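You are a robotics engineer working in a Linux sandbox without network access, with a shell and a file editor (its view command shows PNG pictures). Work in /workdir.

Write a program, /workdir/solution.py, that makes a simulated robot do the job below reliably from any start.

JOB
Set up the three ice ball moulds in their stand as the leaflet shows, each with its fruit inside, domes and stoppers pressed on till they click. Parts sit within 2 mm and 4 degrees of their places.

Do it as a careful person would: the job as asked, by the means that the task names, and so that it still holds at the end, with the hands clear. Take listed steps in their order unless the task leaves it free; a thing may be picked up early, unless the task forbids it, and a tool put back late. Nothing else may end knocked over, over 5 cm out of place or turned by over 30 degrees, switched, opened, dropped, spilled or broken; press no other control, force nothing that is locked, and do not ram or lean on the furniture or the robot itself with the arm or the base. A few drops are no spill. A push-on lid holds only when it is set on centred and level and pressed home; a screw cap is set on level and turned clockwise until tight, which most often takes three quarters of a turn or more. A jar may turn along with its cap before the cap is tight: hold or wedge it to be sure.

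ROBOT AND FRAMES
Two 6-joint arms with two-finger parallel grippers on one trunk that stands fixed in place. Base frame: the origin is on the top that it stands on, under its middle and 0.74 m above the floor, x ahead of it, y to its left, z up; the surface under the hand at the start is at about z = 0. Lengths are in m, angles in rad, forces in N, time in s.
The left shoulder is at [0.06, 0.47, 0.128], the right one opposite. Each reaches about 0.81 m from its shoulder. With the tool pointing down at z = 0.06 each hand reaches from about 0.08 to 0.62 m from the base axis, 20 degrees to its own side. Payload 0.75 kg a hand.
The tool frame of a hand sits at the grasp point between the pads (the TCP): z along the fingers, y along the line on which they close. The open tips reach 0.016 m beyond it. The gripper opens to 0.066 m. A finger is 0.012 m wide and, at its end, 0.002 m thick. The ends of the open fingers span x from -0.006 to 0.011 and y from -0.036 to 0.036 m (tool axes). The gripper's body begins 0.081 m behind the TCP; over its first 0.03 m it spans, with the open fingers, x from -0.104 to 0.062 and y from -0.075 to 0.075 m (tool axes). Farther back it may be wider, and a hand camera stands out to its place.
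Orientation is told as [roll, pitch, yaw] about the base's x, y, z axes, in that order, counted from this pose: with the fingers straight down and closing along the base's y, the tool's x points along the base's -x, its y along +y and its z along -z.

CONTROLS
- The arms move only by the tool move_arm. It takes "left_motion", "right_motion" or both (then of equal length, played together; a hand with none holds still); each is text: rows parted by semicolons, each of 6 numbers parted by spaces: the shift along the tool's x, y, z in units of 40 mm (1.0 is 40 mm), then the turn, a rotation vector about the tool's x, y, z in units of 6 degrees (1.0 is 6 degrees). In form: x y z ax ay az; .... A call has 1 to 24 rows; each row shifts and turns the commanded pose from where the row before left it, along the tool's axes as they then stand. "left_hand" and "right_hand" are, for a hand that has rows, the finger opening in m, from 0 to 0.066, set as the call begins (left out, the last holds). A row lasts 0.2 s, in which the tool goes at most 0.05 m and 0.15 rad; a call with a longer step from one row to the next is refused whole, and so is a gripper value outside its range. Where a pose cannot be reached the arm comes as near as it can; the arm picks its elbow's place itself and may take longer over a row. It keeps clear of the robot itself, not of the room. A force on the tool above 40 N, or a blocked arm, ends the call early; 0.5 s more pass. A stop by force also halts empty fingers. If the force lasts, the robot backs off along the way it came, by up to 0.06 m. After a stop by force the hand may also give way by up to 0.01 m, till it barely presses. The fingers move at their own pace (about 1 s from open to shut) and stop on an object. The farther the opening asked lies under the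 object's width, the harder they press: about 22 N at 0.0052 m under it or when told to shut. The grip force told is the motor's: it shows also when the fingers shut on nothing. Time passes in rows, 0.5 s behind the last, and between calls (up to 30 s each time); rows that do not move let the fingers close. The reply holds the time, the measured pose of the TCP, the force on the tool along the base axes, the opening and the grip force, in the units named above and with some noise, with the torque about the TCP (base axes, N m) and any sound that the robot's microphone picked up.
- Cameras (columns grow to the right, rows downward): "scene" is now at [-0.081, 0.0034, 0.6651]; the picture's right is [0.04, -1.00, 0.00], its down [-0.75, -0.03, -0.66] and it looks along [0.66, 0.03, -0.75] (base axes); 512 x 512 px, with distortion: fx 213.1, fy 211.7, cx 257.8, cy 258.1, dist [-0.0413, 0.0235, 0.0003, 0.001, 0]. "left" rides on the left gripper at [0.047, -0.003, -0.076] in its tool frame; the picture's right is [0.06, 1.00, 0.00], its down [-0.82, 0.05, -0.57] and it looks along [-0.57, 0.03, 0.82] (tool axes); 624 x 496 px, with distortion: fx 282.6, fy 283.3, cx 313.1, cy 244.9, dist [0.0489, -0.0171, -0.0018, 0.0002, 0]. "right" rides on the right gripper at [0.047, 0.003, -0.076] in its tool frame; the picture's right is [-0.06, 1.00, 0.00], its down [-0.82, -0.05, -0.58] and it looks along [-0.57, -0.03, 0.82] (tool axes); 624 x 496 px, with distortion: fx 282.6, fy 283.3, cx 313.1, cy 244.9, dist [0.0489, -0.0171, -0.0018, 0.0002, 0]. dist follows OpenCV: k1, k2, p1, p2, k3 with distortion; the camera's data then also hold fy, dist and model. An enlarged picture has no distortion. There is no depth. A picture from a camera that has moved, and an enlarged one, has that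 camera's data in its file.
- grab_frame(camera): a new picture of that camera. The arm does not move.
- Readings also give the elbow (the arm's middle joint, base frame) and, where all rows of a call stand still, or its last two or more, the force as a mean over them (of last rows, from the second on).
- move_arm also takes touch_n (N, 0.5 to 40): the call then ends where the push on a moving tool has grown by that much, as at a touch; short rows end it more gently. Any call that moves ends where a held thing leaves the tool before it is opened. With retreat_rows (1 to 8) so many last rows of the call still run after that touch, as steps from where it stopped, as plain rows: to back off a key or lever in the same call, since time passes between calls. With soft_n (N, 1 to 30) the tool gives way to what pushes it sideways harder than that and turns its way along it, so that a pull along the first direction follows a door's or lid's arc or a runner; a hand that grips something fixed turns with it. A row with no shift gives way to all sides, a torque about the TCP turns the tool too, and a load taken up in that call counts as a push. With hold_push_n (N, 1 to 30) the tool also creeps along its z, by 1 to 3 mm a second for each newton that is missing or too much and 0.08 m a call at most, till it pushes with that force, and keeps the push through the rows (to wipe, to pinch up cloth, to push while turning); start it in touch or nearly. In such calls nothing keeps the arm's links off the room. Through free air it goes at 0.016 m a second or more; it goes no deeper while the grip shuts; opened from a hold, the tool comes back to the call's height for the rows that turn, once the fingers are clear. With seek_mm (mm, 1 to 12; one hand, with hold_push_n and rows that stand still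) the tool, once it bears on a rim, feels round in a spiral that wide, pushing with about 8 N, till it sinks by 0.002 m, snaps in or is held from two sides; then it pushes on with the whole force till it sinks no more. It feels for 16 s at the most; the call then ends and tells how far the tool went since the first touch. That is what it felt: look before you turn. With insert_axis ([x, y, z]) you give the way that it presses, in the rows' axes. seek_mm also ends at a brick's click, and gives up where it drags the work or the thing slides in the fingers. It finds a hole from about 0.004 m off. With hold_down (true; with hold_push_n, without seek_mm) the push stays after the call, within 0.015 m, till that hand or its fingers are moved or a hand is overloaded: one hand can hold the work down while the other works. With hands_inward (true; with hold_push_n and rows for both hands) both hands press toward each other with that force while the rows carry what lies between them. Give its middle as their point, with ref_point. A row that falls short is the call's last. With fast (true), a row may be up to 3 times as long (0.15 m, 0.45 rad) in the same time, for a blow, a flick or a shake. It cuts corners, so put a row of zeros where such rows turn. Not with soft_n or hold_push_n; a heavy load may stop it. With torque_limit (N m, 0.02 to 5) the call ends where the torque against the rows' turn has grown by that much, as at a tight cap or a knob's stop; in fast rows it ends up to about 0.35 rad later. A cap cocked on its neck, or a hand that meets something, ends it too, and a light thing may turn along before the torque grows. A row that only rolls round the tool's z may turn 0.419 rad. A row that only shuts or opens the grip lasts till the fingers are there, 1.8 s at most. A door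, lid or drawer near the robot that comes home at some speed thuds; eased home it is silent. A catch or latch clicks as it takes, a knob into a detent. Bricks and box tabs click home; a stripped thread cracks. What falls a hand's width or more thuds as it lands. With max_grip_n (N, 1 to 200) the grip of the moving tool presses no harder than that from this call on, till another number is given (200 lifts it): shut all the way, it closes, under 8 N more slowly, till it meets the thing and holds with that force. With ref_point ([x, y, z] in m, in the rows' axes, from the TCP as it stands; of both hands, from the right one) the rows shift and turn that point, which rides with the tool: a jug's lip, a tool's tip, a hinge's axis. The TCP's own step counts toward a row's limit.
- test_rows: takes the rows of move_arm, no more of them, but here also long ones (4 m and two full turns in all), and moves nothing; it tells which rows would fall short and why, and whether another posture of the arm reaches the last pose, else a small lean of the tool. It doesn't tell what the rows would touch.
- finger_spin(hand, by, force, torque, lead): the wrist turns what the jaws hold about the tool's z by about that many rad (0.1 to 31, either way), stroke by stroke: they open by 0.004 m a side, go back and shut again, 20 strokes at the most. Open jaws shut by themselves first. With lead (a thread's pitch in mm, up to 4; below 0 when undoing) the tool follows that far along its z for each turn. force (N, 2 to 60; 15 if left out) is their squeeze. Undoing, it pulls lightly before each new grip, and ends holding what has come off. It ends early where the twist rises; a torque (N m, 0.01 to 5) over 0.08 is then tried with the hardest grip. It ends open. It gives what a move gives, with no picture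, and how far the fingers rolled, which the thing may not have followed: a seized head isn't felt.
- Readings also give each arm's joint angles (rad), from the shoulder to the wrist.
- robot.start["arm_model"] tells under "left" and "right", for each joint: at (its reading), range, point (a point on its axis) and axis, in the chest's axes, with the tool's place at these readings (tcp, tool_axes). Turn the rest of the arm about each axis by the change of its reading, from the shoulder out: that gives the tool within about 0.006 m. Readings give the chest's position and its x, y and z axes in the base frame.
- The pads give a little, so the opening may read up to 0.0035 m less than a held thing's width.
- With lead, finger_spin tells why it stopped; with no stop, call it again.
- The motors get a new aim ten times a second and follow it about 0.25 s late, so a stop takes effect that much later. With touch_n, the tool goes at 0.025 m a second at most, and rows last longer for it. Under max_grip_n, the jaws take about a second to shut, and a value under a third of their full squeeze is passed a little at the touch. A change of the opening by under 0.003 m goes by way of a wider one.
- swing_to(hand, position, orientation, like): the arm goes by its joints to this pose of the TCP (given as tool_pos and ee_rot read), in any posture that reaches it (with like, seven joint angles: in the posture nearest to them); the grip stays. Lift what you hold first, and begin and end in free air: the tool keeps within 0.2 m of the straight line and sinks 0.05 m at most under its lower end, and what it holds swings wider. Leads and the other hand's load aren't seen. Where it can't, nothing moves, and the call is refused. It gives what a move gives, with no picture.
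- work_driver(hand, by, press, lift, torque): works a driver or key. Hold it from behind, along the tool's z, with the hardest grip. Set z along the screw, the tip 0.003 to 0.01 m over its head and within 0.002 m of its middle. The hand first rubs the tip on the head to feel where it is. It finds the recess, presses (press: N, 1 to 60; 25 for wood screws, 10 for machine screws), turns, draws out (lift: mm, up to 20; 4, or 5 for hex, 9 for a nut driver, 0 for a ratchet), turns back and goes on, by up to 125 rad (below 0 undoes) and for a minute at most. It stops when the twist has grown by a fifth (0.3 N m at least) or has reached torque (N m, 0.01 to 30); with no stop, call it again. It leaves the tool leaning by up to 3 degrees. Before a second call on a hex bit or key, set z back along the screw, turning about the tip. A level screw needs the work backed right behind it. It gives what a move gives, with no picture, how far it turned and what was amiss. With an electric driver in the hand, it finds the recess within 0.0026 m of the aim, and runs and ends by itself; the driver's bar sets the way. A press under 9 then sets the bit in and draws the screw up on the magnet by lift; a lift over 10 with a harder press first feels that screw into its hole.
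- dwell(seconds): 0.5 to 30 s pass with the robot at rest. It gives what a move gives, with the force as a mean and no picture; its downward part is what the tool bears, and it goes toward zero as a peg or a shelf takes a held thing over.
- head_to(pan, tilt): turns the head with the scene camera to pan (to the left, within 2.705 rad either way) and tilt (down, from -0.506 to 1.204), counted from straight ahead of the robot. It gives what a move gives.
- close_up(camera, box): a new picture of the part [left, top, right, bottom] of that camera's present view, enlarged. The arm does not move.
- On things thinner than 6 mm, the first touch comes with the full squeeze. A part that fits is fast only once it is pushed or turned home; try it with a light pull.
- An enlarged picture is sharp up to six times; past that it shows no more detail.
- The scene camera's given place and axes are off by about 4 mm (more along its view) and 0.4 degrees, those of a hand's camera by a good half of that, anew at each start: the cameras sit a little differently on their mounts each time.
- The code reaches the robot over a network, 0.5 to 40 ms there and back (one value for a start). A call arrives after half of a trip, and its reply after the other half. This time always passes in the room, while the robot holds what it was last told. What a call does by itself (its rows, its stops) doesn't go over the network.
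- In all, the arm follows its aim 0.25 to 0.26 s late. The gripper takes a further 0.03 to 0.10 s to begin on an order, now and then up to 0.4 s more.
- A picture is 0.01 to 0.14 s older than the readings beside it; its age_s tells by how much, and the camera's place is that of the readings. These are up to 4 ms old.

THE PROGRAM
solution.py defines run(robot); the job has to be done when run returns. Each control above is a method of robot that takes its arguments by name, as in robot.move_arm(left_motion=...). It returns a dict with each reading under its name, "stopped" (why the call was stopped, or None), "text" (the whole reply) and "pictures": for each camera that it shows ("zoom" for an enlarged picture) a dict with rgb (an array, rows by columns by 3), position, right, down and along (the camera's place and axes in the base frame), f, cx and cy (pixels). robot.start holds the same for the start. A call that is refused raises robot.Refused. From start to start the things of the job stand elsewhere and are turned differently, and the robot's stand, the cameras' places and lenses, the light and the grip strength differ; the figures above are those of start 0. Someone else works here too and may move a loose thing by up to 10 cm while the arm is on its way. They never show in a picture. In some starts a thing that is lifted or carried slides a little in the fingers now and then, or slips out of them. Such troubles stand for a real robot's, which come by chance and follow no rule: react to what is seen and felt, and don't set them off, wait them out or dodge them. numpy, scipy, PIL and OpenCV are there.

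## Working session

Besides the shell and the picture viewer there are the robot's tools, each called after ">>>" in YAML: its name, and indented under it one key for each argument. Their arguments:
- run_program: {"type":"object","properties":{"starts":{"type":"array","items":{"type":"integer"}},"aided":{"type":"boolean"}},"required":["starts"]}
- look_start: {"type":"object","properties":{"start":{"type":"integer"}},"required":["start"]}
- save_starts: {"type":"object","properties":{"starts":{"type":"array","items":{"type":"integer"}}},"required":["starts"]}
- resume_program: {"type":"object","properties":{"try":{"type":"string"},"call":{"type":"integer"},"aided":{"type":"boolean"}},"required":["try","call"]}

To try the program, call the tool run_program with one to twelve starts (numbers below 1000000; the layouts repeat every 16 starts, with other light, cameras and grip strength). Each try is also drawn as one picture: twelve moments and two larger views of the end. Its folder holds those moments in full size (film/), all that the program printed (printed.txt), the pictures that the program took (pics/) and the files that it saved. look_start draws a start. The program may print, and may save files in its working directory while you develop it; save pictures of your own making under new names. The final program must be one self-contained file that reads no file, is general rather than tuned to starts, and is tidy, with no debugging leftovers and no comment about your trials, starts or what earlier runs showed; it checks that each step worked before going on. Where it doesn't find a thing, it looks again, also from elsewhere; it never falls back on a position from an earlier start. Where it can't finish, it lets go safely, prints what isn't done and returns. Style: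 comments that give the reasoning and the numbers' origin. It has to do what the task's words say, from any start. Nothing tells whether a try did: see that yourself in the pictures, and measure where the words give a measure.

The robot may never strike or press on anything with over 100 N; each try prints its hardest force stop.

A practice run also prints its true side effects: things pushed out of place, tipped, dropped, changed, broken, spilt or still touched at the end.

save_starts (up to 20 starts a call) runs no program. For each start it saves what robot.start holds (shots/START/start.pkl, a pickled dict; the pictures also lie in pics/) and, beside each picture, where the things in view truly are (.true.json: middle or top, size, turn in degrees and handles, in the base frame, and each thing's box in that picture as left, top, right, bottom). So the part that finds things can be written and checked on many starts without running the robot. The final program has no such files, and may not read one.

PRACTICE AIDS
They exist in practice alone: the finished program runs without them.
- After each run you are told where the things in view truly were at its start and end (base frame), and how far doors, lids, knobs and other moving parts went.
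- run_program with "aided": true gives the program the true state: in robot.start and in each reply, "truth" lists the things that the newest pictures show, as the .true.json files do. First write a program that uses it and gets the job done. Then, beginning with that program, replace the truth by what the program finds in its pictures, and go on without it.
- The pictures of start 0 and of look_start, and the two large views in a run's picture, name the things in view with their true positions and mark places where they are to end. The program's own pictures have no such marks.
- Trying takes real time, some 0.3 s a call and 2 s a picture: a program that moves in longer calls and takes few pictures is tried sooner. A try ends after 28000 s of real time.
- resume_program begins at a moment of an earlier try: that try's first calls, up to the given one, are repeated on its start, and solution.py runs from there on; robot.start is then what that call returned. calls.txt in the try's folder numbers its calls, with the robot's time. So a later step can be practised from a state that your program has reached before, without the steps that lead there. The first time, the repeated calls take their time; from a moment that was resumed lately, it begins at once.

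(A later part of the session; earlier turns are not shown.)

```bash
cd /workdir && cat dev/src/b_vision.py
```

```text
# ---------------------------------------------------------------- pictures

def ramp(values, low, high):
    return np.clip((values - low) / (high - low), 0, 1)


def sample(image, pixels):
    """The image's values at pixels of any shape (..., 2), interpolated."""
    flat = pixels.reshape(-1, pixels.shape[-2], 2).astype(np.float32)
    values = cv2.remap(image, flat[..., 0], flat[..., 1], cv2.INTER_LINEAR, borderMode=cv2.BORDER_REPLICATE)
    return values.reshape(pixels.shape[:-1] + image.shape[2:])


def camera_pose(picture):
    axes = np.column_stack([picture["right"], picture["down"], picture["along"]])
    return pose_of(picture["position"], Rotation.from_matrix(axes).as_matrix())


class Lens:
    """A pinhole camera at a pose (x right, y down, z along the view)."""

    def __init__(self, picture, pose):
        self.pose, self.focal = pose, picture["f"]
        self.centre = np.array([picture["cx"], picture["cy"]])
        self.size = np.array(np.shape(picture["rgb"])[1::-1])

    @property
    def eye(self):
        return self.pose[:3, 3]

    def project(self, points):
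        local = (np.asarray(points) - self.eye) @ self.pose[:3, :3]
        return local[..., :2] / np.maximum(local[..., 2:], 0.005) * self.focal + self.centre

    def rays(self, pixels):
        flat = (np.asarray(pixels, float) - self.centre) / self.focal
        return unit(np.concatenate([flat, np.ones_like(flat[..., :1])], axis=-1)) @ self.pose[:3, :3].T

    def on_level(self, pixels, height):
        rays = self.rays(pixels)
        return self.eye + rays * (height - self.eye[2]) / np.minimum(rays[..., 2:], -0.05)

    def scale(self, point):
        """Pixels per metre at a point."""
        return self.focal / max((point - self.eye) @ self.pose[:3, 2], 0.02)

    def box_around(self, points):
        pixels = self.project(points)
        corners = np.clip([pixels.min(axis=0), pixels.max(axis=0)], 0, self.size)
        return [int(value) for value in corners.ravel()]


class View(Lens):
    """An enlarged picture (these have no distortion), with what is derived from it."""

    def __init__(self, picture, pose):
        super().__init__(picture, pose)
        self.rgb = cv2.GaussianBlur(np.asarray(picture["rgb"], np.float32), (0, 0), 0.8)
        self.hidden = self.blank()        # pixels that show the fingers or the thing they hold
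        self.hidden[:2] = self.hidden[-2:] = self.hidden[:, :2] = self.hidden[:, -2:] = 1
        self.cues = {}

    def in_frame(self, frame):
        """The same picture, for things whose poses are told in that frame."""
        view = copy.copy(self)
        view.pose = inverse(frame) @ self.pose
        return view

    def blank(self):
        return np.zeros(self.rgb.shape[:2], np.uint8)

    def cover(self, hulls, grow=0):
        """The mask of convex bodies, each given by points in the base frame."""
        mask = self.blank()
        for points in hulls:
            pixels = np.clip(self.project(points), -4000, 4000)
            cv2.fillConvexPoly(mask, cv2.convexHull(np.round(pixels * 8).astype(np.int32)), 1, shift=3)
        return cv2.dilate(mask, np.ones((2 * grow + 1,) * 2)) if grow else mask

    def cue(self, name):
        """An image that is higher, by about 1, on things of that sort than around them."""
        if name not in self.cues:
            self.cues[name] = self.make_cue(name).astype(np.float32)
        return self.cues[name]

    def make_cue(self, name):
        # Ratios of the channels hardly change with shade and exposure. Wood has a redness of
        # about 0.25 and a yellowness of 0.35; pink 0.7 and -0.3; blue -0.45 for both; teal -0.9 and 0.
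        red, green, blue = np.moveaxis(np.log(self.rgb + 12), 2, 0)
        redness, yellowness = red - green, green - blue
        if name == "blue":
            return ramp(-redness - 2 * yellowness, -0.2, 0.6) * ramp(redness, 0.4, 0.15)
        if name == "pink":
            return ramp(redness - 1.5 * yellowness, 0.05, 0.5) * ramp(redness, -0.05, 0.12)
        if name == "teal":
            return ramp(-redness, -0.05, 0.45)
        if name == "red":
            return ramp(redness, 0.4, 0.9)
        if name == "yellow":
            return 4 * yellowness
        if name == "grey":
            return 4 * (blue - red)
        return {"bright": 6, "dark": -2}[name] * np.log(self.rgb.mean(axis=2) + 12)

    def patches(self, colour, reach):
        """The mask of what has a silicone part's colour (pink takes in the cherry too)."""
        if colour == "pink":
            return (self.cue("pink") > 0.6).astype(np.uint8)
        hue, saturation, value = np.moveaxis(cv2.cvtColor(self.rgb, cv2.COLOR_RGB2HSV), 2, 0)
        low, high = (199, 255) if colour == "blue" else (135, 199)
        sure = ((hue >= low) & (hue < high) & (saturation * value > 0.22 * (value + 30))).astype(np.uint8)
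        # A wall seen at a glancing angle mirrors the wood and turns greyish.
        near = cv2.distanceTransform(1 - sure, cv2.DIST_L2, 3) < reach
        return sure | (near & (self.cue(colour) > 0.3) & (saturation < 0.35))


# ---------------------------------------------------------------- shapes

class Edges:
    """Points on a body's visible edges, in its frame, with a step `across` each edge.

    The cue, if any, falls in that direction. Edges that are not `bold` have close neighbours, and
    are looked for only when the pose is nearly right.
    """

    def __init__(self, points, tangents, across=None, cue=None, bold=False, text=0):
        self.points, self.tangents, self.across = points, tangents, across
        self.cue, self.bold, self.text = cue, bold, text

    def only(self, keep):
        across = None if self.across is None else self.across[keep]
        return Edges(self.points[keep], self.tangents[keep], across, self.cue, self.bold, self.text)

    def moved(self, pose):
        across = None if self.across is None else self.across @ pose[:3, :3].T
        return Edges(apply(pose, self.points), self.tangents @ pose[:3, :3].T, across,
                     self.cue, self.bold, self.text)


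class Solid:
    """A body of revolution about z, from its profile: (radius, height) in mm, foot first.

    `creases` names the corners of the profile that show as lines. A flat face catches more light
    than the wall beside it: 1 means that it gets darker outward there, -1 inward, 0 either way.
    """

    GRID = 0.1 * MM

    def __init__(self, profile, creases):
        self.profile = np.array(profile, float) * MM
        self.radius, self.height = self.profile.max(axis=0)
        self.middle = UP * self.height / 2
        rings = [r * circle(32) + z * UP for r, z in self.profile]
        self.hulls = [np.vstack(pair) for pair, rise in zip(zip(rings, rings[1:]), np.diff(self.profile[:, 1]))
                      if rise > 0]
        spokes = [circle(int(np.clip(self.profile[k, 0] / (0.45 * MM), 20, 56))) for k in creases]
        self.crease_points = np.vstack([self.profile[k, 0] * out + self.profile[k, 1] * UP
                                        for k, out in zip(creases, spokes)])
        self.crease_tangents = np.cross(UP, np.vstack(spokes))
        self.crease_shade = np.vstack([sense * out for sense, out in zip(creases.values(), spokes)])
        # The cross-section, a little shrunk, tells whether a line of sight passes through the body.
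        half = np.zeros((600, 400), np.uint8)
        cv2.fillPoly(half, [np.round(self.profile / self.GRID).astype(np.int32)], 1)
        self.section = cv2.erode(np.hstack([half[:, :0:-1], half]), np.ones((5, 5)), borderValue=0)[:, 399:]

    def blocks(self, points, directions, distances):
        """Whether the lines from the points along the directions meet the body."""
        along = points[:, None] + directions[:, None] * distances[None, :, None]
        row = np.clip(along[..., 2] / self.GRID, 0, 599).astype(int)
        column = np.clip(np.hypot(along[..., 0], along[..., 1]) / self.GRID, 0, 399).astype(int)
        return self.section[row, column].any(axis=1)

    def grazed(self, eye):
        """Points where the view grazes the smooth flanks, and the tangents there."""
        points, tangents = [np.zeros((0, 3))], [np.zeros((0, 3))]
        distance, azimuth = np.hypot(eye[0], eye[1]), np.arctan2(eye[1], eye[0])
        for foot, run in zip(self.profile, np.diff(self.profile, axis=0)):
            length = np.linalg.norm(run)
            if run[1] <= 0 or length < 2.5 * MM:
                continue
            cosine = (run[1] * foot[0] - run[0] * (foot[1] - eye[2])) / (run[1] * distance + 1e-12)
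            if abs(cosine) < 1:
                count = int(length / (1.5 * MM))
                spots = foot + run * (np.arange(count)[:, None] + 0.5) / count
                for out in (heading(azimuth + np.arccos(cosine)), heading(azimuth - np.arccos(cosine))):
                    points.append(spots[:, :1] * out + spots[:, 1:] * UP)
                    tangents.append(np.tile(unit(run[0] * out + run[1] * UP), (count, 1)))
        return np.vstack(points), np.vstack(tangents)

    def edges(self, eye, cue):
        """The outline, with the cue falling across it, and the edges within it, as seen from eye."""
        points, tangents = self.grazed(eye)
        shade = np.vstack([np.zeros_like(points), self.crease_shade])
        points, tangents = np.vstack([points, self.crease_points]), np.vstack([tangents, self.crease_tangents])
        size = 2.3 * max(self.radius, self.height / 2)
        seen = ~self.blocks(points, unit(eye - points), np.linspace(0.4 * MM, size, 70))
        points, tangents, shade = points[seen], tangents[seen], shade[seen]
        sight = unit(points - eye)
        across = unit(np.cross(sight, tangents))
        depths = np.linspace(-size, size, 121)
        ahead, behind = (self.blocks(points + sign * 0.9 * MM * across, sight, depths) for sign in (1, -1))
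        across[ahead] *= -1
        return [Edges(points, tangents, across, cue, bold=True).only(ahead != behind),
                Edges(points, tangents, shade, "bright", bold=True).only(ahead & behind & shade.any(axis=1)),
                Edges(points, tangents).only(ahead & behind & ~shade.any(axis=1))]

    def placed(self, pose):
        return [apply(pose, hull) for hull in self.hulls]


class Ball:
    """A fruit; like a Solid, its frame sits at its foot."""

    def __init__(self, diameter):
        self.radius, self.height = diameter * MM / 2, diameter * MM
        self.middle = UP * self.radius
        self.shell = np.vstack([np.cos(rise) * circle(20) + np.sin(rise) * UP
                                for rise in np.linspace(-1.4, 1.4, 11)]) * self.radius + self.middle

    def edges(self, eye, cue):
        frame = turn_onto(UP, eye - self.middle)
        out, sine = circle(40) @ frame.T, self.radius / np.linalg.norm(eye - self.middle)
        points = self.middle + self.radius * (out * np.sqrt(max(0, 1 - sine ** 2)) + frame[:, 2] * sine)
        return [Edges(points, np.cross(frame[:, 2], out), out, cue, bold=True)]

    def placed(self, pose):
        return [apply(pose, self.shell)]


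# The parts' sizes were measured in close pictures of them.
CUP = Solid([(0, 0), (27, 0), (28.5, 1.5), (28.5, 36), (26.6, 36), (25, 34.4), (25, 28), (24, 28),
             (22.2, 18.8), (17, 11), (9.2, 5.8), (0, 4)], creases={1: 1, 2: 0, 3: 1, 4: -1})
DOME = Solid([(0, 26), (17, 17), (22.8, 0), (24.3, 1.5), (24.3, 7), (28.5, 7), (28.5, 16), (23.5, 16),
              (21.4, 20.2), (18.7, 23.5), (15.2, 26.1), (11, 28), (11, 41), (6.2, 41), (5.2, 40),
              (5.2, 27), (0, 27)], creases={2: -1, 3: 0, 5: 1, 6: 1, 7: -1, 12: 1, 14: -1})
STOPPER = Solid([(0, 0), (3.9, 0), (4.9, 1), (4.9, 8.8), (8.8, 8.8), (8.8, 20.8), (7.6, 23), (0, 23)],
                creases={1: 1, 2: 0, 4: 1, 5: 0, 6: 1})


# ---------------------------------------------------------------- fitting shapes to pictures

def locate_edges(view, pose, edges, reach):
    """Search up to `reach` pixels across each edge point for the picture's edge.

    Returns the points in sight, their normals in the picture, the pixels found, and how
    convincing each is, from 0 to 1.
    """
    placed = edges.moved(pose)
    pixels = view.project(placed.points)
    inside = ((pixels > 0) & (pixels < view.size - 1)).all(axis=1)
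    inside[inside] = view.hidden[pixels[inside, 1].astype(int), pixels[inside, 0].astype(int)] == 0
    if not inside.any():
        return np.zeros((0, 3)), np.zeros((0, 2)), np.zeros((0, 2)), np.zeros(0)
    placed, pixels = placed.only(inside), pixels[inside]
    along = unit(view.project(placed.points + 0.1 * MM * placed.tangents) - pixels)
    normals = along[:, ::-1] * [1, -1]
    steps = np.arange(-reach - 3, reach + 4.0)
    if edges.cue:
        outward = view.project(placed.points + 0.1 * MM * placed.across) - pixels
        normals *= np.where((outward * normals).sum(axis=1) < 0, -1, 1)[:, None]
    lines = pixels[:, None] + normals[:, None] * steps[:, None]
    colours = (sample(view.rgb, lines + along[:, None]) + sample(view.rgb, lines - along[:, None])) / 2
    slopes = np.linalg.norm(colours[:, 2:] - colours[:, :-2], axis=2)
    strength = slopes[:, 2:-2] / (colours[:, 3:-3].mean(axis=2) + 60)
    strength = strength / (strength + 0.08)
    strength *= (slopes[:, 2:-2] >= slopes[:, 1:-3]) & (slopes[:, 2:-2] >= slopes[:, 3:-1])
    if edges.cue:
        cue = view.cue(edges.cue)
        if edges.text:                    # fill in the letters, which would pass for a label's edge
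            letter = int(np.clip(edges.text * view.scale(placed.points[0]), 1, 15)) * 2 + 1
            cue = cv2.morphologyEx(cue, cv2.MORPH_CLOSE, np.ones((letter, letter)))
        levels = sample(cue, lines)
        strength *= np.clip(2 * (levels[:, :-6] - levels[:, 6:]), 0.3 if reach < 4 else 0, 1)
    strength *= sample(view.hidden, lines[:, 3:-3]) == 0
    rows = np.arange(len(pixels))
    best = np.argmax(strength * np.exp(-0.6 * (steps[3:-3] / reach) ** 2), axis=1)
    before, peak, after = (slopes[rows, best + k] for k in (1, 2, 3))
    offsets = steps[best + 3] + np.clip(0.5 * (after - before) / np.maximum(2 * peak - before - after, 1e-6), -1, 1)
    return edges.points[inside], normals, pixels + normals * offsets[:, None], ramp(strength[rows, best], 0.15, 0.6)


def refine(view, pose, edges_of, pivot, spread, reaches, prior=None):
    """Move a body until its edges lie on the picture's.

    edges_of(eye) gives the edges seen from a point of the body's frame. `spread` holds the
    deviations to be expected from the prior pose: of the pivot's place along the base axes, and
    of the turn about them. Returns the pose and the information (inverse covariance) on it.
    """
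    prior = pose if prior is None else prior
    stiffness = 1 / np.square(spread)
    information = np.diag(stiffness)
    for reach in reaches:
        groups = [edges for edges in edges_of(apply(inverse(pose), view.eye)) if edges.bold or reach <= 6]
        points, normals, found, trust = map(np.concatenate, zip(*(
            locate_edges(view, pose, edges, reach) for edges in groups)))
        for narrow in (1.0, 0.6, 0.4):
            world, centre = apply(pose, points), apply(pose, pivot)
            local = (world - view.eye) @ view.pose[:3, :3]
            misses = ((found - view.project(world)) * normals).sum(axis=1)
            pull = np.c_[normals, -(normals * local[:, :2]).sum(axis=1) / local[:, 2]]
            pull = (pull * view.focal / local[:, 2:]) @ view.pose[:3, :3].T
            slopes = np.c_[pull, np.cross(world - centre, pull)]
            # Neighbouring points err alike, so each counts as if it were a pixel or two off.
            weights = trust / (1 + (misses / (narrow * reach * 0.7)) ** 2) ** 2 / max(1.0, reach / 4) ** 2
            drift = np.r_[centre - apply(prior, pivot), turn_vector(pose[:3, :3] @ prior[:3, :3].T)]
            information = slopes.T @ (slopes * weights[:, None]) + np.diag(stiffness)
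            step = np.linalg.solve(information, slopes.T @ (weights * misses) - stiffness * drift)
            rotation = turn(step[3:]) @ pose[:3, :3]
            pose = pose_of(centre + step[:3] - rotation @ pivot, rotation)
    return pose, information


def support(view, pose, edges, within=1.0):
    """For each edge point in sight, how well the picture bears it out, from 0 to 1."""
    points, normals, found, trust = locate_edges(view, pose, edges, 3)
    misses = ((found - view.project(apply(pose, points))) * normals).sum(axis=1)
    return trust * np.exp(-0.5 * (misses / within) ** 2)


def narrowing(reach):
    """Search widths from `reach` pixels down to 2."""
    widths = [int(np.clip(reach, 3, 40))]
    while widths[-1] > 3:
        widths.append(max(3, int(widths[-1] * 0.62)))
    return widths + [2, 2]
```

```bash
cd /workdir && cat dev/src/b_vision2.py
```

```text
# ---------------------------------------------------------------- the stand

# The leaflet: from the robot's left, blue takes the cherry, pink the melon ball, teal the grape.
COLOURS = ("blue", "pink", "teal")
# The stand's frame lies on the table under its middle, with x pointing away from the labels.
SOCKETS = {colour: np.array([5, y, 10]) * MM for colour, y in zip(COLOURS, (76, 0, -76))}
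PLATE_HALF, PLATE_TOP = np.array([46.5, 115.5]) * MM, 10 * MM
RING = Solid([(28.9, 0), (32.45, 0), (32.45, 14), (29.9, 14), (28.9, 13), (28.9, 0)], creases={2: 1, 4: -1})
Body = collections.namedtuple("Body", "solid colour pose")         # its pose is in the stand's frame
RINGS = [Body(RING, None, pose_of(socket)) for socket in SOCKETS.values()]
LABEL_HALF = np.array([7, 28]) * MM


def label_middle(colour):
    return np.array([-37 * MM, SOCKETS[colour][1], 10.4 * MM])


def rectangle(middle, half):
    return middle + np.array([[1, 1, 0], [-1, 1, 0], [-1, -1, 0], [1, -1, 0]]) * [half[0], half[1], 0]


def polygon_edges(corners, spacing, **kind):
    """The edges of a level polygon whose corners run anticlockwise."""
    points, tangents = [], []
    for start, end in zip(corners, np.roll(corners, -1, axis=0)):
        count = int(np.linalg.norm(end - start) / spacing)
        points.append(start + (end - start) * np.linspace(0, 1, count + 2)[1:-1, None])
        tangents.append(np.tile(unit(end - start), (count, 1)))
    points, tangents = np.vstack(points), np.vstack(tangents)
    return Edges(points, tangents, np.cross(tangents, UP), **kind)


def unblocked(points, eye, bodies):
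    """Which of the points no body hides from the eye."""
    clear = np.ones(len(points), bool)
    for body in bodies:
        local = apply(inverse(body.pose), points)
        near = clear & (np.hypot(local[:, 0], local[:, 1]) < 0.09)
        sight = unit(apply(inverse(body.pose), eye) - local[near])
        clear[near] = ~body.solid.blocks(local[near], sight, np.arange(0, 0.1, 1.5 * MM))
    return clear


def stand_edges(eye, mounted):
    """The edges of the stand, and of the bodies mounted in it."""
    groups = [(None, polygon_edges(rectangle(label_middle(colour), LABEL_HALF), 2.2 * MM,
                                   cue=colour, bold=True, text=1.6 * MM)) for colour in COLOURS]
    plate = polygon_edges(rectangle(np.zeros(3), PLATE_HALF), 9 * MM, cue="grey")
    # The plate is bevelled: its outline is the upper bevel on the far sides, the lower on the near.
    turned_away = ((eye - plate.points) * plate.across).sum(axis=1) < 0
    plate.points[:, 2] = np.where(turned_away, 8.7 * MM, 2.2 * MM)
    groups.append((None, plate))
    out = circle(40)
    for ring in RINGS:
        # A ring's top is brighter than its walls and the shade at their feet.
        outer, inner = (apply(ring.pose, (r * out + z * UP) * MM) for r, z in ((32.55, 14), (29, 12.5)))
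        wall_in_sight = (unit(inner - eye) * out).sum(axis=1) > 0.12
        groups += [(ring, Edges(outer, np.cross(UP, out), out, "bright")),
                   (ring, Edges(inner, np.cross(UP, out), -out, "bright").only(wall_in_sight))]
    for body in mounted:
        groups += [(body, edges.moved(body.pose)) for edges in body.solid.edges(apply(inverse(body.pose), eye), body.colour)]
    return [edges.only(unblocked(edges.points, eye, [body for body in RINGS + mounted if body is not owner]))
            for owner, edges in groups]


def fit_stand(view, guess, mounted, spread, reach):
    """The stand's pose near a guess, the information on it, and how well the picture bears it out."""
    groups = stand_edges(apply(inverse(guess), view.eye), mounted)
    pivot = label_middle("pink")
    widths = narrowing(reach * view.scale(guess[:3, 3]))
    rough, _ = refine(view, guess, lambda eye: groups, pivot, spread, [width for width in widths if width > 4])
    groups = stand_edges(apply(inverse(rough), view.eye), mounted)
    fits = []
    # The labels lie on one line, which leaves the turn about it to the finer edges: try several.
    for rock in np.array([0, -1, 1]) * min(spread[4], 3 * DEG):
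        start = rough @ pose_of(pivot, turn([0, rock, 0])) @ pose_of(-pivot)
        pose, information = refine(view, start, lambda eye: groups, pivot, spread, (5, 4, 3, 2, 2), guess)
        borne = np.concatenate([support(view, pose, edges) for edges in groups])
        fits.append((pose, information, borne.sum() / (len(borne) + 30)))
    return max(fits, key=lambda fit: fit[2])


# ---------------------------------------------------------------- the fingers

# One finger in the tool frame, with y counted outward from its pad: the corners of the tip, and
# the lines that run back from them (measured in the hand cameras' pictures).
TIP_FRONT, TIP_BACK = np.array([8.0, 0.3, 16]) * MM, np.array([-1.75, 0, 16]) * MM
BACK_LINE, OUTER_LINE = np.array([-20.45, 5.7, -56]) * MM, np.array([5.8, 15, -31]) * MM
TIPS = np.array([3, 0, 16]) * MM                     # the point between the fingertips


def both_fingers(points, opening):
    points = np.asarray(points) + [0, opening / 2, 0]
    return points, points * [1, -1, 1]


def finger_hulls(opening):
    return both_fingers([TIP_FRONT, TIP_BACK, TIP_BACK + 1.3 * BACK_LINE, TIP_FRONT + 1.3 * OUTER_LINE,
                         np.array([14, 60, -45]) * MM, np.array([-20, 60, -55]) * MM], opening)


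def finger_edges(opening):
    lines = [(np.array([7.5, 0, 16]) * MM, np.array([-9.25, 0, 0]) * MM, [0, -1, 0], np.linspace(0.2, 0.8, 8)),
             (TIP_BACK, BACK_LINE, [0, -1, 0], np.linspace(0.05, 0.9, 25)),
             (np.array([8.3, 0.6, 16]) * MM, OUTER_LINE, [1, 0, 1], np.linspace(0.05, 0.9, 25))]
    points = np.vstack([start + run * shares[:, None] for start, run, _, shares in lines])
    tangents = np.vstack([np.tile(unit(run), (len(shares), 1)) for _, run, _, shares in lines])
    across = np.vstack([np.tile(unit(out), (len(shares), 1)) for _, _, out, shares in lines])
    return Edges(np.vstack(both_fingers(points, opening)), np.vstack(both_fingers(tangents, 0)),
                 np.vstack(both_fingers(across, 0)), "dark", bold=True)


# ---------------------------------------------------------------- loose parts

FRUITS = {"blue": ("cherry", 22), "pink": ("melon ball", 24), "teal": ("grape", 20)}       # diameters, mm
SHAPES = {"cup": CUP, "dome": DOME, "stopper": STOPPER}
BOARD_TOP = 11 * MM


def axes_at(tilt, count):
    return [np.sin(tilt * DEG) * out + np.cos(tilt * DEG) * UP for out in circle(count)]


# How a part may come to rest: standing, leaning on a board's edge, on its side, or on its head.
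LEANING = axes_at(13, 6) + axes_at(24, 10)
RESTING_AXES = {"cup": [UP] + LEANING + axes_at(90, 10) + [-UP],
                "dome": [UP] + LEANING + axes_at(85, 8) + axes_at(125, 8) + [-UP],
                "stopper": [UP] + axes_at(90, 18) + [-UP]}
# The areas that their outlines can have, seen from any side (square metres).
AREAS = {"cup": (1500e-6, 5200e-6), "dome": (1100e-6, 4200e-6), "stopper": (130e-6, 620e-6)}


class Part:
    """One of the twelve things to be set up."""

    def __init__(self, kind, colour):
        self.kind, self.colour = kind, colour
        if kind == "fruit":
            self.name, self.shape = FRUITS[colour][0], Ball(FRUITS[colour][1])
            self.cue = "red" if self.name == "cherry" else "yellow"
        else:
            self.name, self.shape, self.cue = f"{colour} {kind}", SHAPES[kind], colour
        self.pose = None                  # where it lies, if that is known
        self.lost_at = None               # where it last left sight or the hand
        self.grasps = []                  # the tool's poses in the tries so far
        self.clicked = False              # whether it has snapped home
        self.doubted = False              # whether it has had to be checked again once in place

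    @property
    def middle(self):
        return apply(self.pose, self.shape.middle)

    def edges(self, eye):
        return self.shape.edges(eye, self.cue)

    def borne_out(self, view, pose):
        """Support of the outline, and of the edges within it."""
        outline, *inner = [support(view, pose, edges) for edges in self.edges(apply(inverse(pose), view.eye))]
        return outline, np.concatenate(inner + [np.zeros(0)])


def lowest(shape, pose):
    return min(hull[:, 2].min() for hull in shape.placed(pose))


def centroid(mask):
    moments = cv2.moments(mask, True)
    return np.array([moments["m10"], moments["m01"]]) / max(moments["m00"], 1)


def overlap(a, b):
    return np.count_nonzero(a & b) / max(np.count_nonzero(a | b), 1)


def blobs(view, mask):
    """Each connected patch of the mask, holes filled."""
    mask = cv2.morphologyEx(mask & ~view.hidden, cv2.MORPH_OPEN, np.ones((3, 3)))
    for contour in cv2.findContours(mask, cv2.RETR_EXTERNAL, cv2.CHAIN_APPROX_SIMPLE)[0]:
        if cv2.contourArea(contour) > 40:
            yield cv2.drawContours(view.blank(), [contour], 0, 1, -1) & ~view.hidden


def true_area(view, blob, height):
    """The blob's area square to the line of sight, if it is at that height."""
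    pixel = centroid(blob)
    return np.count_nonzero(blob) * (view.rays(pixel) @ view.pose[:3, 2]) / view.scale(view.on_level(pixel, height)) ** 2


def is_cherry(view, blob):
    """A cherry is a deeper red than the pink silicone, without its bluish tinge."""
    red, green, blue = np.median(np.log(view.rgb[cv2.erode(blob, np.ones((3, 3))) > 0] + 12), axis=0)
    return (red - green) + 2 * (green - blue) > 0.8


def judge_part(view, blob, part, pose, floor):
    """About 1.3 where the part in this pose explains the blob well, under 1 where it does not."""
    outline, inner = part.borne_out(view, pose)
    unlikely = (0.1 * (pose[2, 2] < 0.7 and part.kind != "stopper")          # knocked over
                + 15 * max(0, abs(lowest(part.shape, pose) - floor) - 0.012))      # sunk in or afloat
    return (overlap(view.cover(part.shape.placed(pose)) & ~view.hidden, blob) - unlikely
            + 0.3 * outline.sum() / (len(outline) + 1) + 0.5 * (inner - 0.3).sum() / (len(outline) + 20))


def fit_part(view, blob, part, floor, depth_spread):
    """The pose, resting at about the floor's height, in which the part explains the blob best, as (score, pose)."""
    shape, middle, starts = part.shape, centroid(blob), []
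    for axis in RESTING_AXES[part.kind]:
        pose = pose_of(rotation=turn_onto(UP, axis))
        pose = shifted(pose, UP * (floor - lowest(shape, pose)))
        centre = apply(pose, shape.middle)
        pose = shifted(pose, view.on_level(middle, centre[2]) - centre)
        seen_at = centroid(view.cover(shape.placed(pose)) & ~view.hidden)
        pose = shifted(pose, view.on_level(middle, centre[2]) - view.on_level(seen_at, centre[2]))
        starts.append((overlap(view.cover(shape.placed(pose)) & ~view.hidden, blob) + 0.1 * (axis[2] > 0.7), pose))
    starts.sort(key=lambda start: -start[0])
    size = shape.radius * view.scale(starts[0][1][:3, 3])
    # First each pose is only shifted, which cannot go far astray; the best may then turn too.
    fits = []
    for _, pose in [start for start in starts if start[0] > starts[0][0] - 0.2][:20]:
        groups = part.edges(apply(inverse(pose), view.eye))
        pose, _ = refine(view, pose, lambda eye: groups, shape.middle, [0.015, 0.015, depth_spread] + [0.2 * DEG] * 3,
                         narrowing(0.15 * size + 3)[:-2])
        fits.append((judge_part(view, blob, part, pose, floor), pose))
    for _, pose in sorted(fits, key=lambda fit: -fit[0])[:4]:
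        # A stopper can stand only straight.
        tilt = 3 * DEG if abs(pose[2, 2]) > 0.9 and part.kind == "stopper" else 12 * DEG
        pose, _ = refine(view, pose, part.edges, shape.middle, [0.015, 0.015, depth_spread, tilt, tilt, 15 * DEG],
                         [int(0.1 * size) + 4] + narrowing(0.1 * size + 3))
        fits.append((judge_part(view, blob, part, pose, floor), pose))
    return max(fits, key=lambda fit: fit[0])


def fit_fruit(view, pixel, part, floor, depth_spread):
    """The fruit fitted near a pixel, as (score, pose); the score is low where it is not this fruit."""
    ball = part.shape
    pose = pose_of(view.on_level(pixel, ball.radius + floor) - ball.middle)
    size = ball.radius * view.scale(pose[:3, 3])
    pose, _ = refine(view, pose, part.edges, ball.middle, [0.01, 0.01, depth_spread] + [DEG] * 3,
                     narrowing(0.4 * size + 2))
    return judge_fruit(view, pose, part), pose


def judge_fruit(view, pose, part, by_hue=True):
    """From 0 to 1, how well the picture shows the fruit there. In a cup, its hue takes on the cup's."""
    disc = view.cover(part.shape.placed(pose))
    rim = max(3, int(0.2 * part.shape.radius * view.scale(pose[:3, 3])))
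    inside = cv2.erode(disc, np.ones((rim, rim))) & ~view.hidden
    around = cv2.dilate(disc, np.ones((3 * rim, 3 * rim))) & ~cv2.dilate(disc, np.ones((rim, rim))) & ~view.hidden
    if np.count_nonzero(inside) < 20 or np.count_nonzero(around) < 10:
        return 0.0
    cue = view.cue(part.cue)
    # Glare apart, the cue must be high all over it, which rules out the boards' hollow rings and
    # the wood's grain.
    glare = view.rgb[inside > 0, 1] > max(235, np.percentile(view.rgb[inside > 0, 1], 55))
    filled = ramp(np.percentile(cue[inside > 0][~glare], 20) - np.median(cue[around > 0]), 0.1, 0.6)
    redness = np.percentile(np.log((view.rgb[inside > 0, 0] + 12) / (view.rgb[inside > 0, 1] + 12)), 85)
    hue_fits = {"cherry": ramp(redness, 0.7, 1.0) * is_cherry(view, inside), "melon ball": ramp(redness, 0.0, 0.2),
                "grape": ramp(redness, 0.3, 0.1)}[part.name] if by_hue else 1
    outline = part.borne_out(view, pose)[0]
    return float(filled * hue_fits * outline.sum() / max(len(outline), 20))


def fruit_spots(view, part, size):
    """Pixels where the fruit's cue stands out in a spot of about that radius, best first."""
    cue = view.cue(part.cue)
    spot = cv2.GaussianBlur(cue, (0, 0), 0.45 * size) - cv2.GaussianBlur(cue, (0, 0), 1.2 * size)
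    peaks = (spot >= cv2.dilate(spot, np.ones((int(size) * 2 + 1,) * 2))) & (spot > 0.15) & (view.hidden == 0)
    rows, columns = np.nonzero(peaks)
    return np.c_[columns, rows][np.argsort(-spot[rows, columns])]


def sightings(view, part, floors_at, depth_spread, focus):
    """All convincing fits of the part, as (score, part, pose).

    floors_at(place) gives the heights at which it may rest there, none where it isn't looked for.
    `focus` is a point at about its distance.
    """
    fits = []
    if part.kind == "fruit":
        spots = fruit_spots(view, part, part.shape.radius * view.scale(focus))
        spots = [(spot, floors_at(view.on_level(spot, 15 * MM))) for spot in spots]
        for spot, floors in [(spot, floors) for spot, floors in spots if floors][:8]:
            fits.append(fit_fruit(view, spot, part, floors[0], depth_spread))
        return [(score, part, pose) for score, pose in fits if score > 0.3]
    least, most = AREAS[part.kind]
    for blob in blobs(view, view.patches(part.colour, 0.008 * view.scale(focus))):
        for floor in floors_at(view.on_level(centroid(blob), 20 * MM)):
            area = true_area(view, blob, floor + 15 * MM)
            if least < area < most and not (part.colour == "pink" and area < 700e-6 and is_cherry(view, blob)):
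                fits.append(fit_part(view, blob, part, floor, depth_spread))
    return [(score, part, pose) for score, pose in fits if score > 0.9]


def hole_depth(view, dome_pose):
    """How much darker a dome's hole is than its neck's top: 0 where it is stopped, 0.5 and more if open."""
    hole, top = (np.median(sample(view.rgb.max(axis=2), view.project(apply(dome_pose, r * circle(24) + DOME.height * UP))))
                 for r in (2.5 * MM, 8.5 * MM))
    return 1 - hole / (top + 1)


def fit_on_seat(view, part, seat, mounted):
    """The pose of a part that sits in its seat or lies askew on it, or None; all in the stand's frame."""
    if part.kind == "fruit":
        pose, _ = refine(view, seat, part.edges, part.shape.middle, [0.004, 0.004, 0.002] + [DEG] * 3, narrowing(14))
        dbg('   fruit', judge_fruit(view, pose, part, by_hue=False))  #DBG
        return pose if judge_fruit(view, pose, part, by_hue=False) > 0.2 else None
    alike = [body for body in mounted if body.colour == part.colour]
    if part.kind == "stopper":
        # It hardly shows against its dome, but it covers the hole. Unpressed, it stands a little proud.
        dbg('   hole', hole_depth(view, alike[-1].pose))  #DBG
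        return shifted(seat, 3.5 * MM * UP) if hole_depth(view, alike[-1].pose) < 0.35 else None
    backdrop = view.cover([hull for body in alike for hull in body.solid.placed(body.pose)])
    backdrop = cv2.erode(backdrop, np.ones((3, 3)))
    coloured = view.patches(part.colour, 0.008 * view.scale(seat[:3, 3]))

    def edges_at(pose):
        """Against a mould of its own colour, its outline shows only by light and shade."""
        eye = apply(inverse(pose), view.eye)
        outline, *inner = [edges.only(unblocked(apply(pose, edges.points), view.eye, RINGS)) for edges in part.edges(eye)]
        merges = sample(backdrop, view.project(apply(pose, outline.points))) > 0
        return [outline.only(~merges), Edges(outline.points, outline.tangents).only(merges)] + inner

    def score(pose):
        outline, *rest = [support(view, pose, edges, 1.5) for edges in edges_at(pose)]
        rest, body = np.concatenate(rest), view.cover(part.shape.placed(pose))
        inside = cv2.erode(body, np.ones((5, 5))) & ~view.hidden
        stray = 1 - np.count_nonzero(inside & coloured) / max(np.count_nonzero(inside), 1)
        whole = ramp(stray, 0.45, 0.25) if part.kind == "cup" else ramp(hole_depth(view, pose), 0.2, 0.4) * ramp(stray, 0.2, 0.08)
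        return whole * (0.6 * outline.sum() / (len(outline) + 5) + 0.4 * rest.sum() / (len(rest) + 5))

    reaches, fits = narrowing(4 * MM * view.scale(seat[:3, 3])), []
    for start in [seat] + [shifted(seat, ring * 7 * MM * out + 5 * MM * UP) for ring in (1, 2, 3) for out in circle(6 * ring)]:
        groups = edges_at(start)
        pose, _ = refine(view, start, lambda eye: groups, part.shape.middle, [0.004] * 3 + [6 * DEG] * 3, reaches[:-2])
        groups = edges_at(pose)
        pose, _ = refine(view, pose, lambda eye: groups, part.shape.middle, [0.004] * 3 + [6 * DEG] * 3, (4, 3, 2))
        fits.append((score(pose), pose))
        if fits[0][0] > 0.6:
            break
    quality, pose = max(fits, key=lambda fit: fit[0])
    dbg('   on seat', fits[0][0], quality)  #DBG
    return pose if quality > 0.4 else None
```

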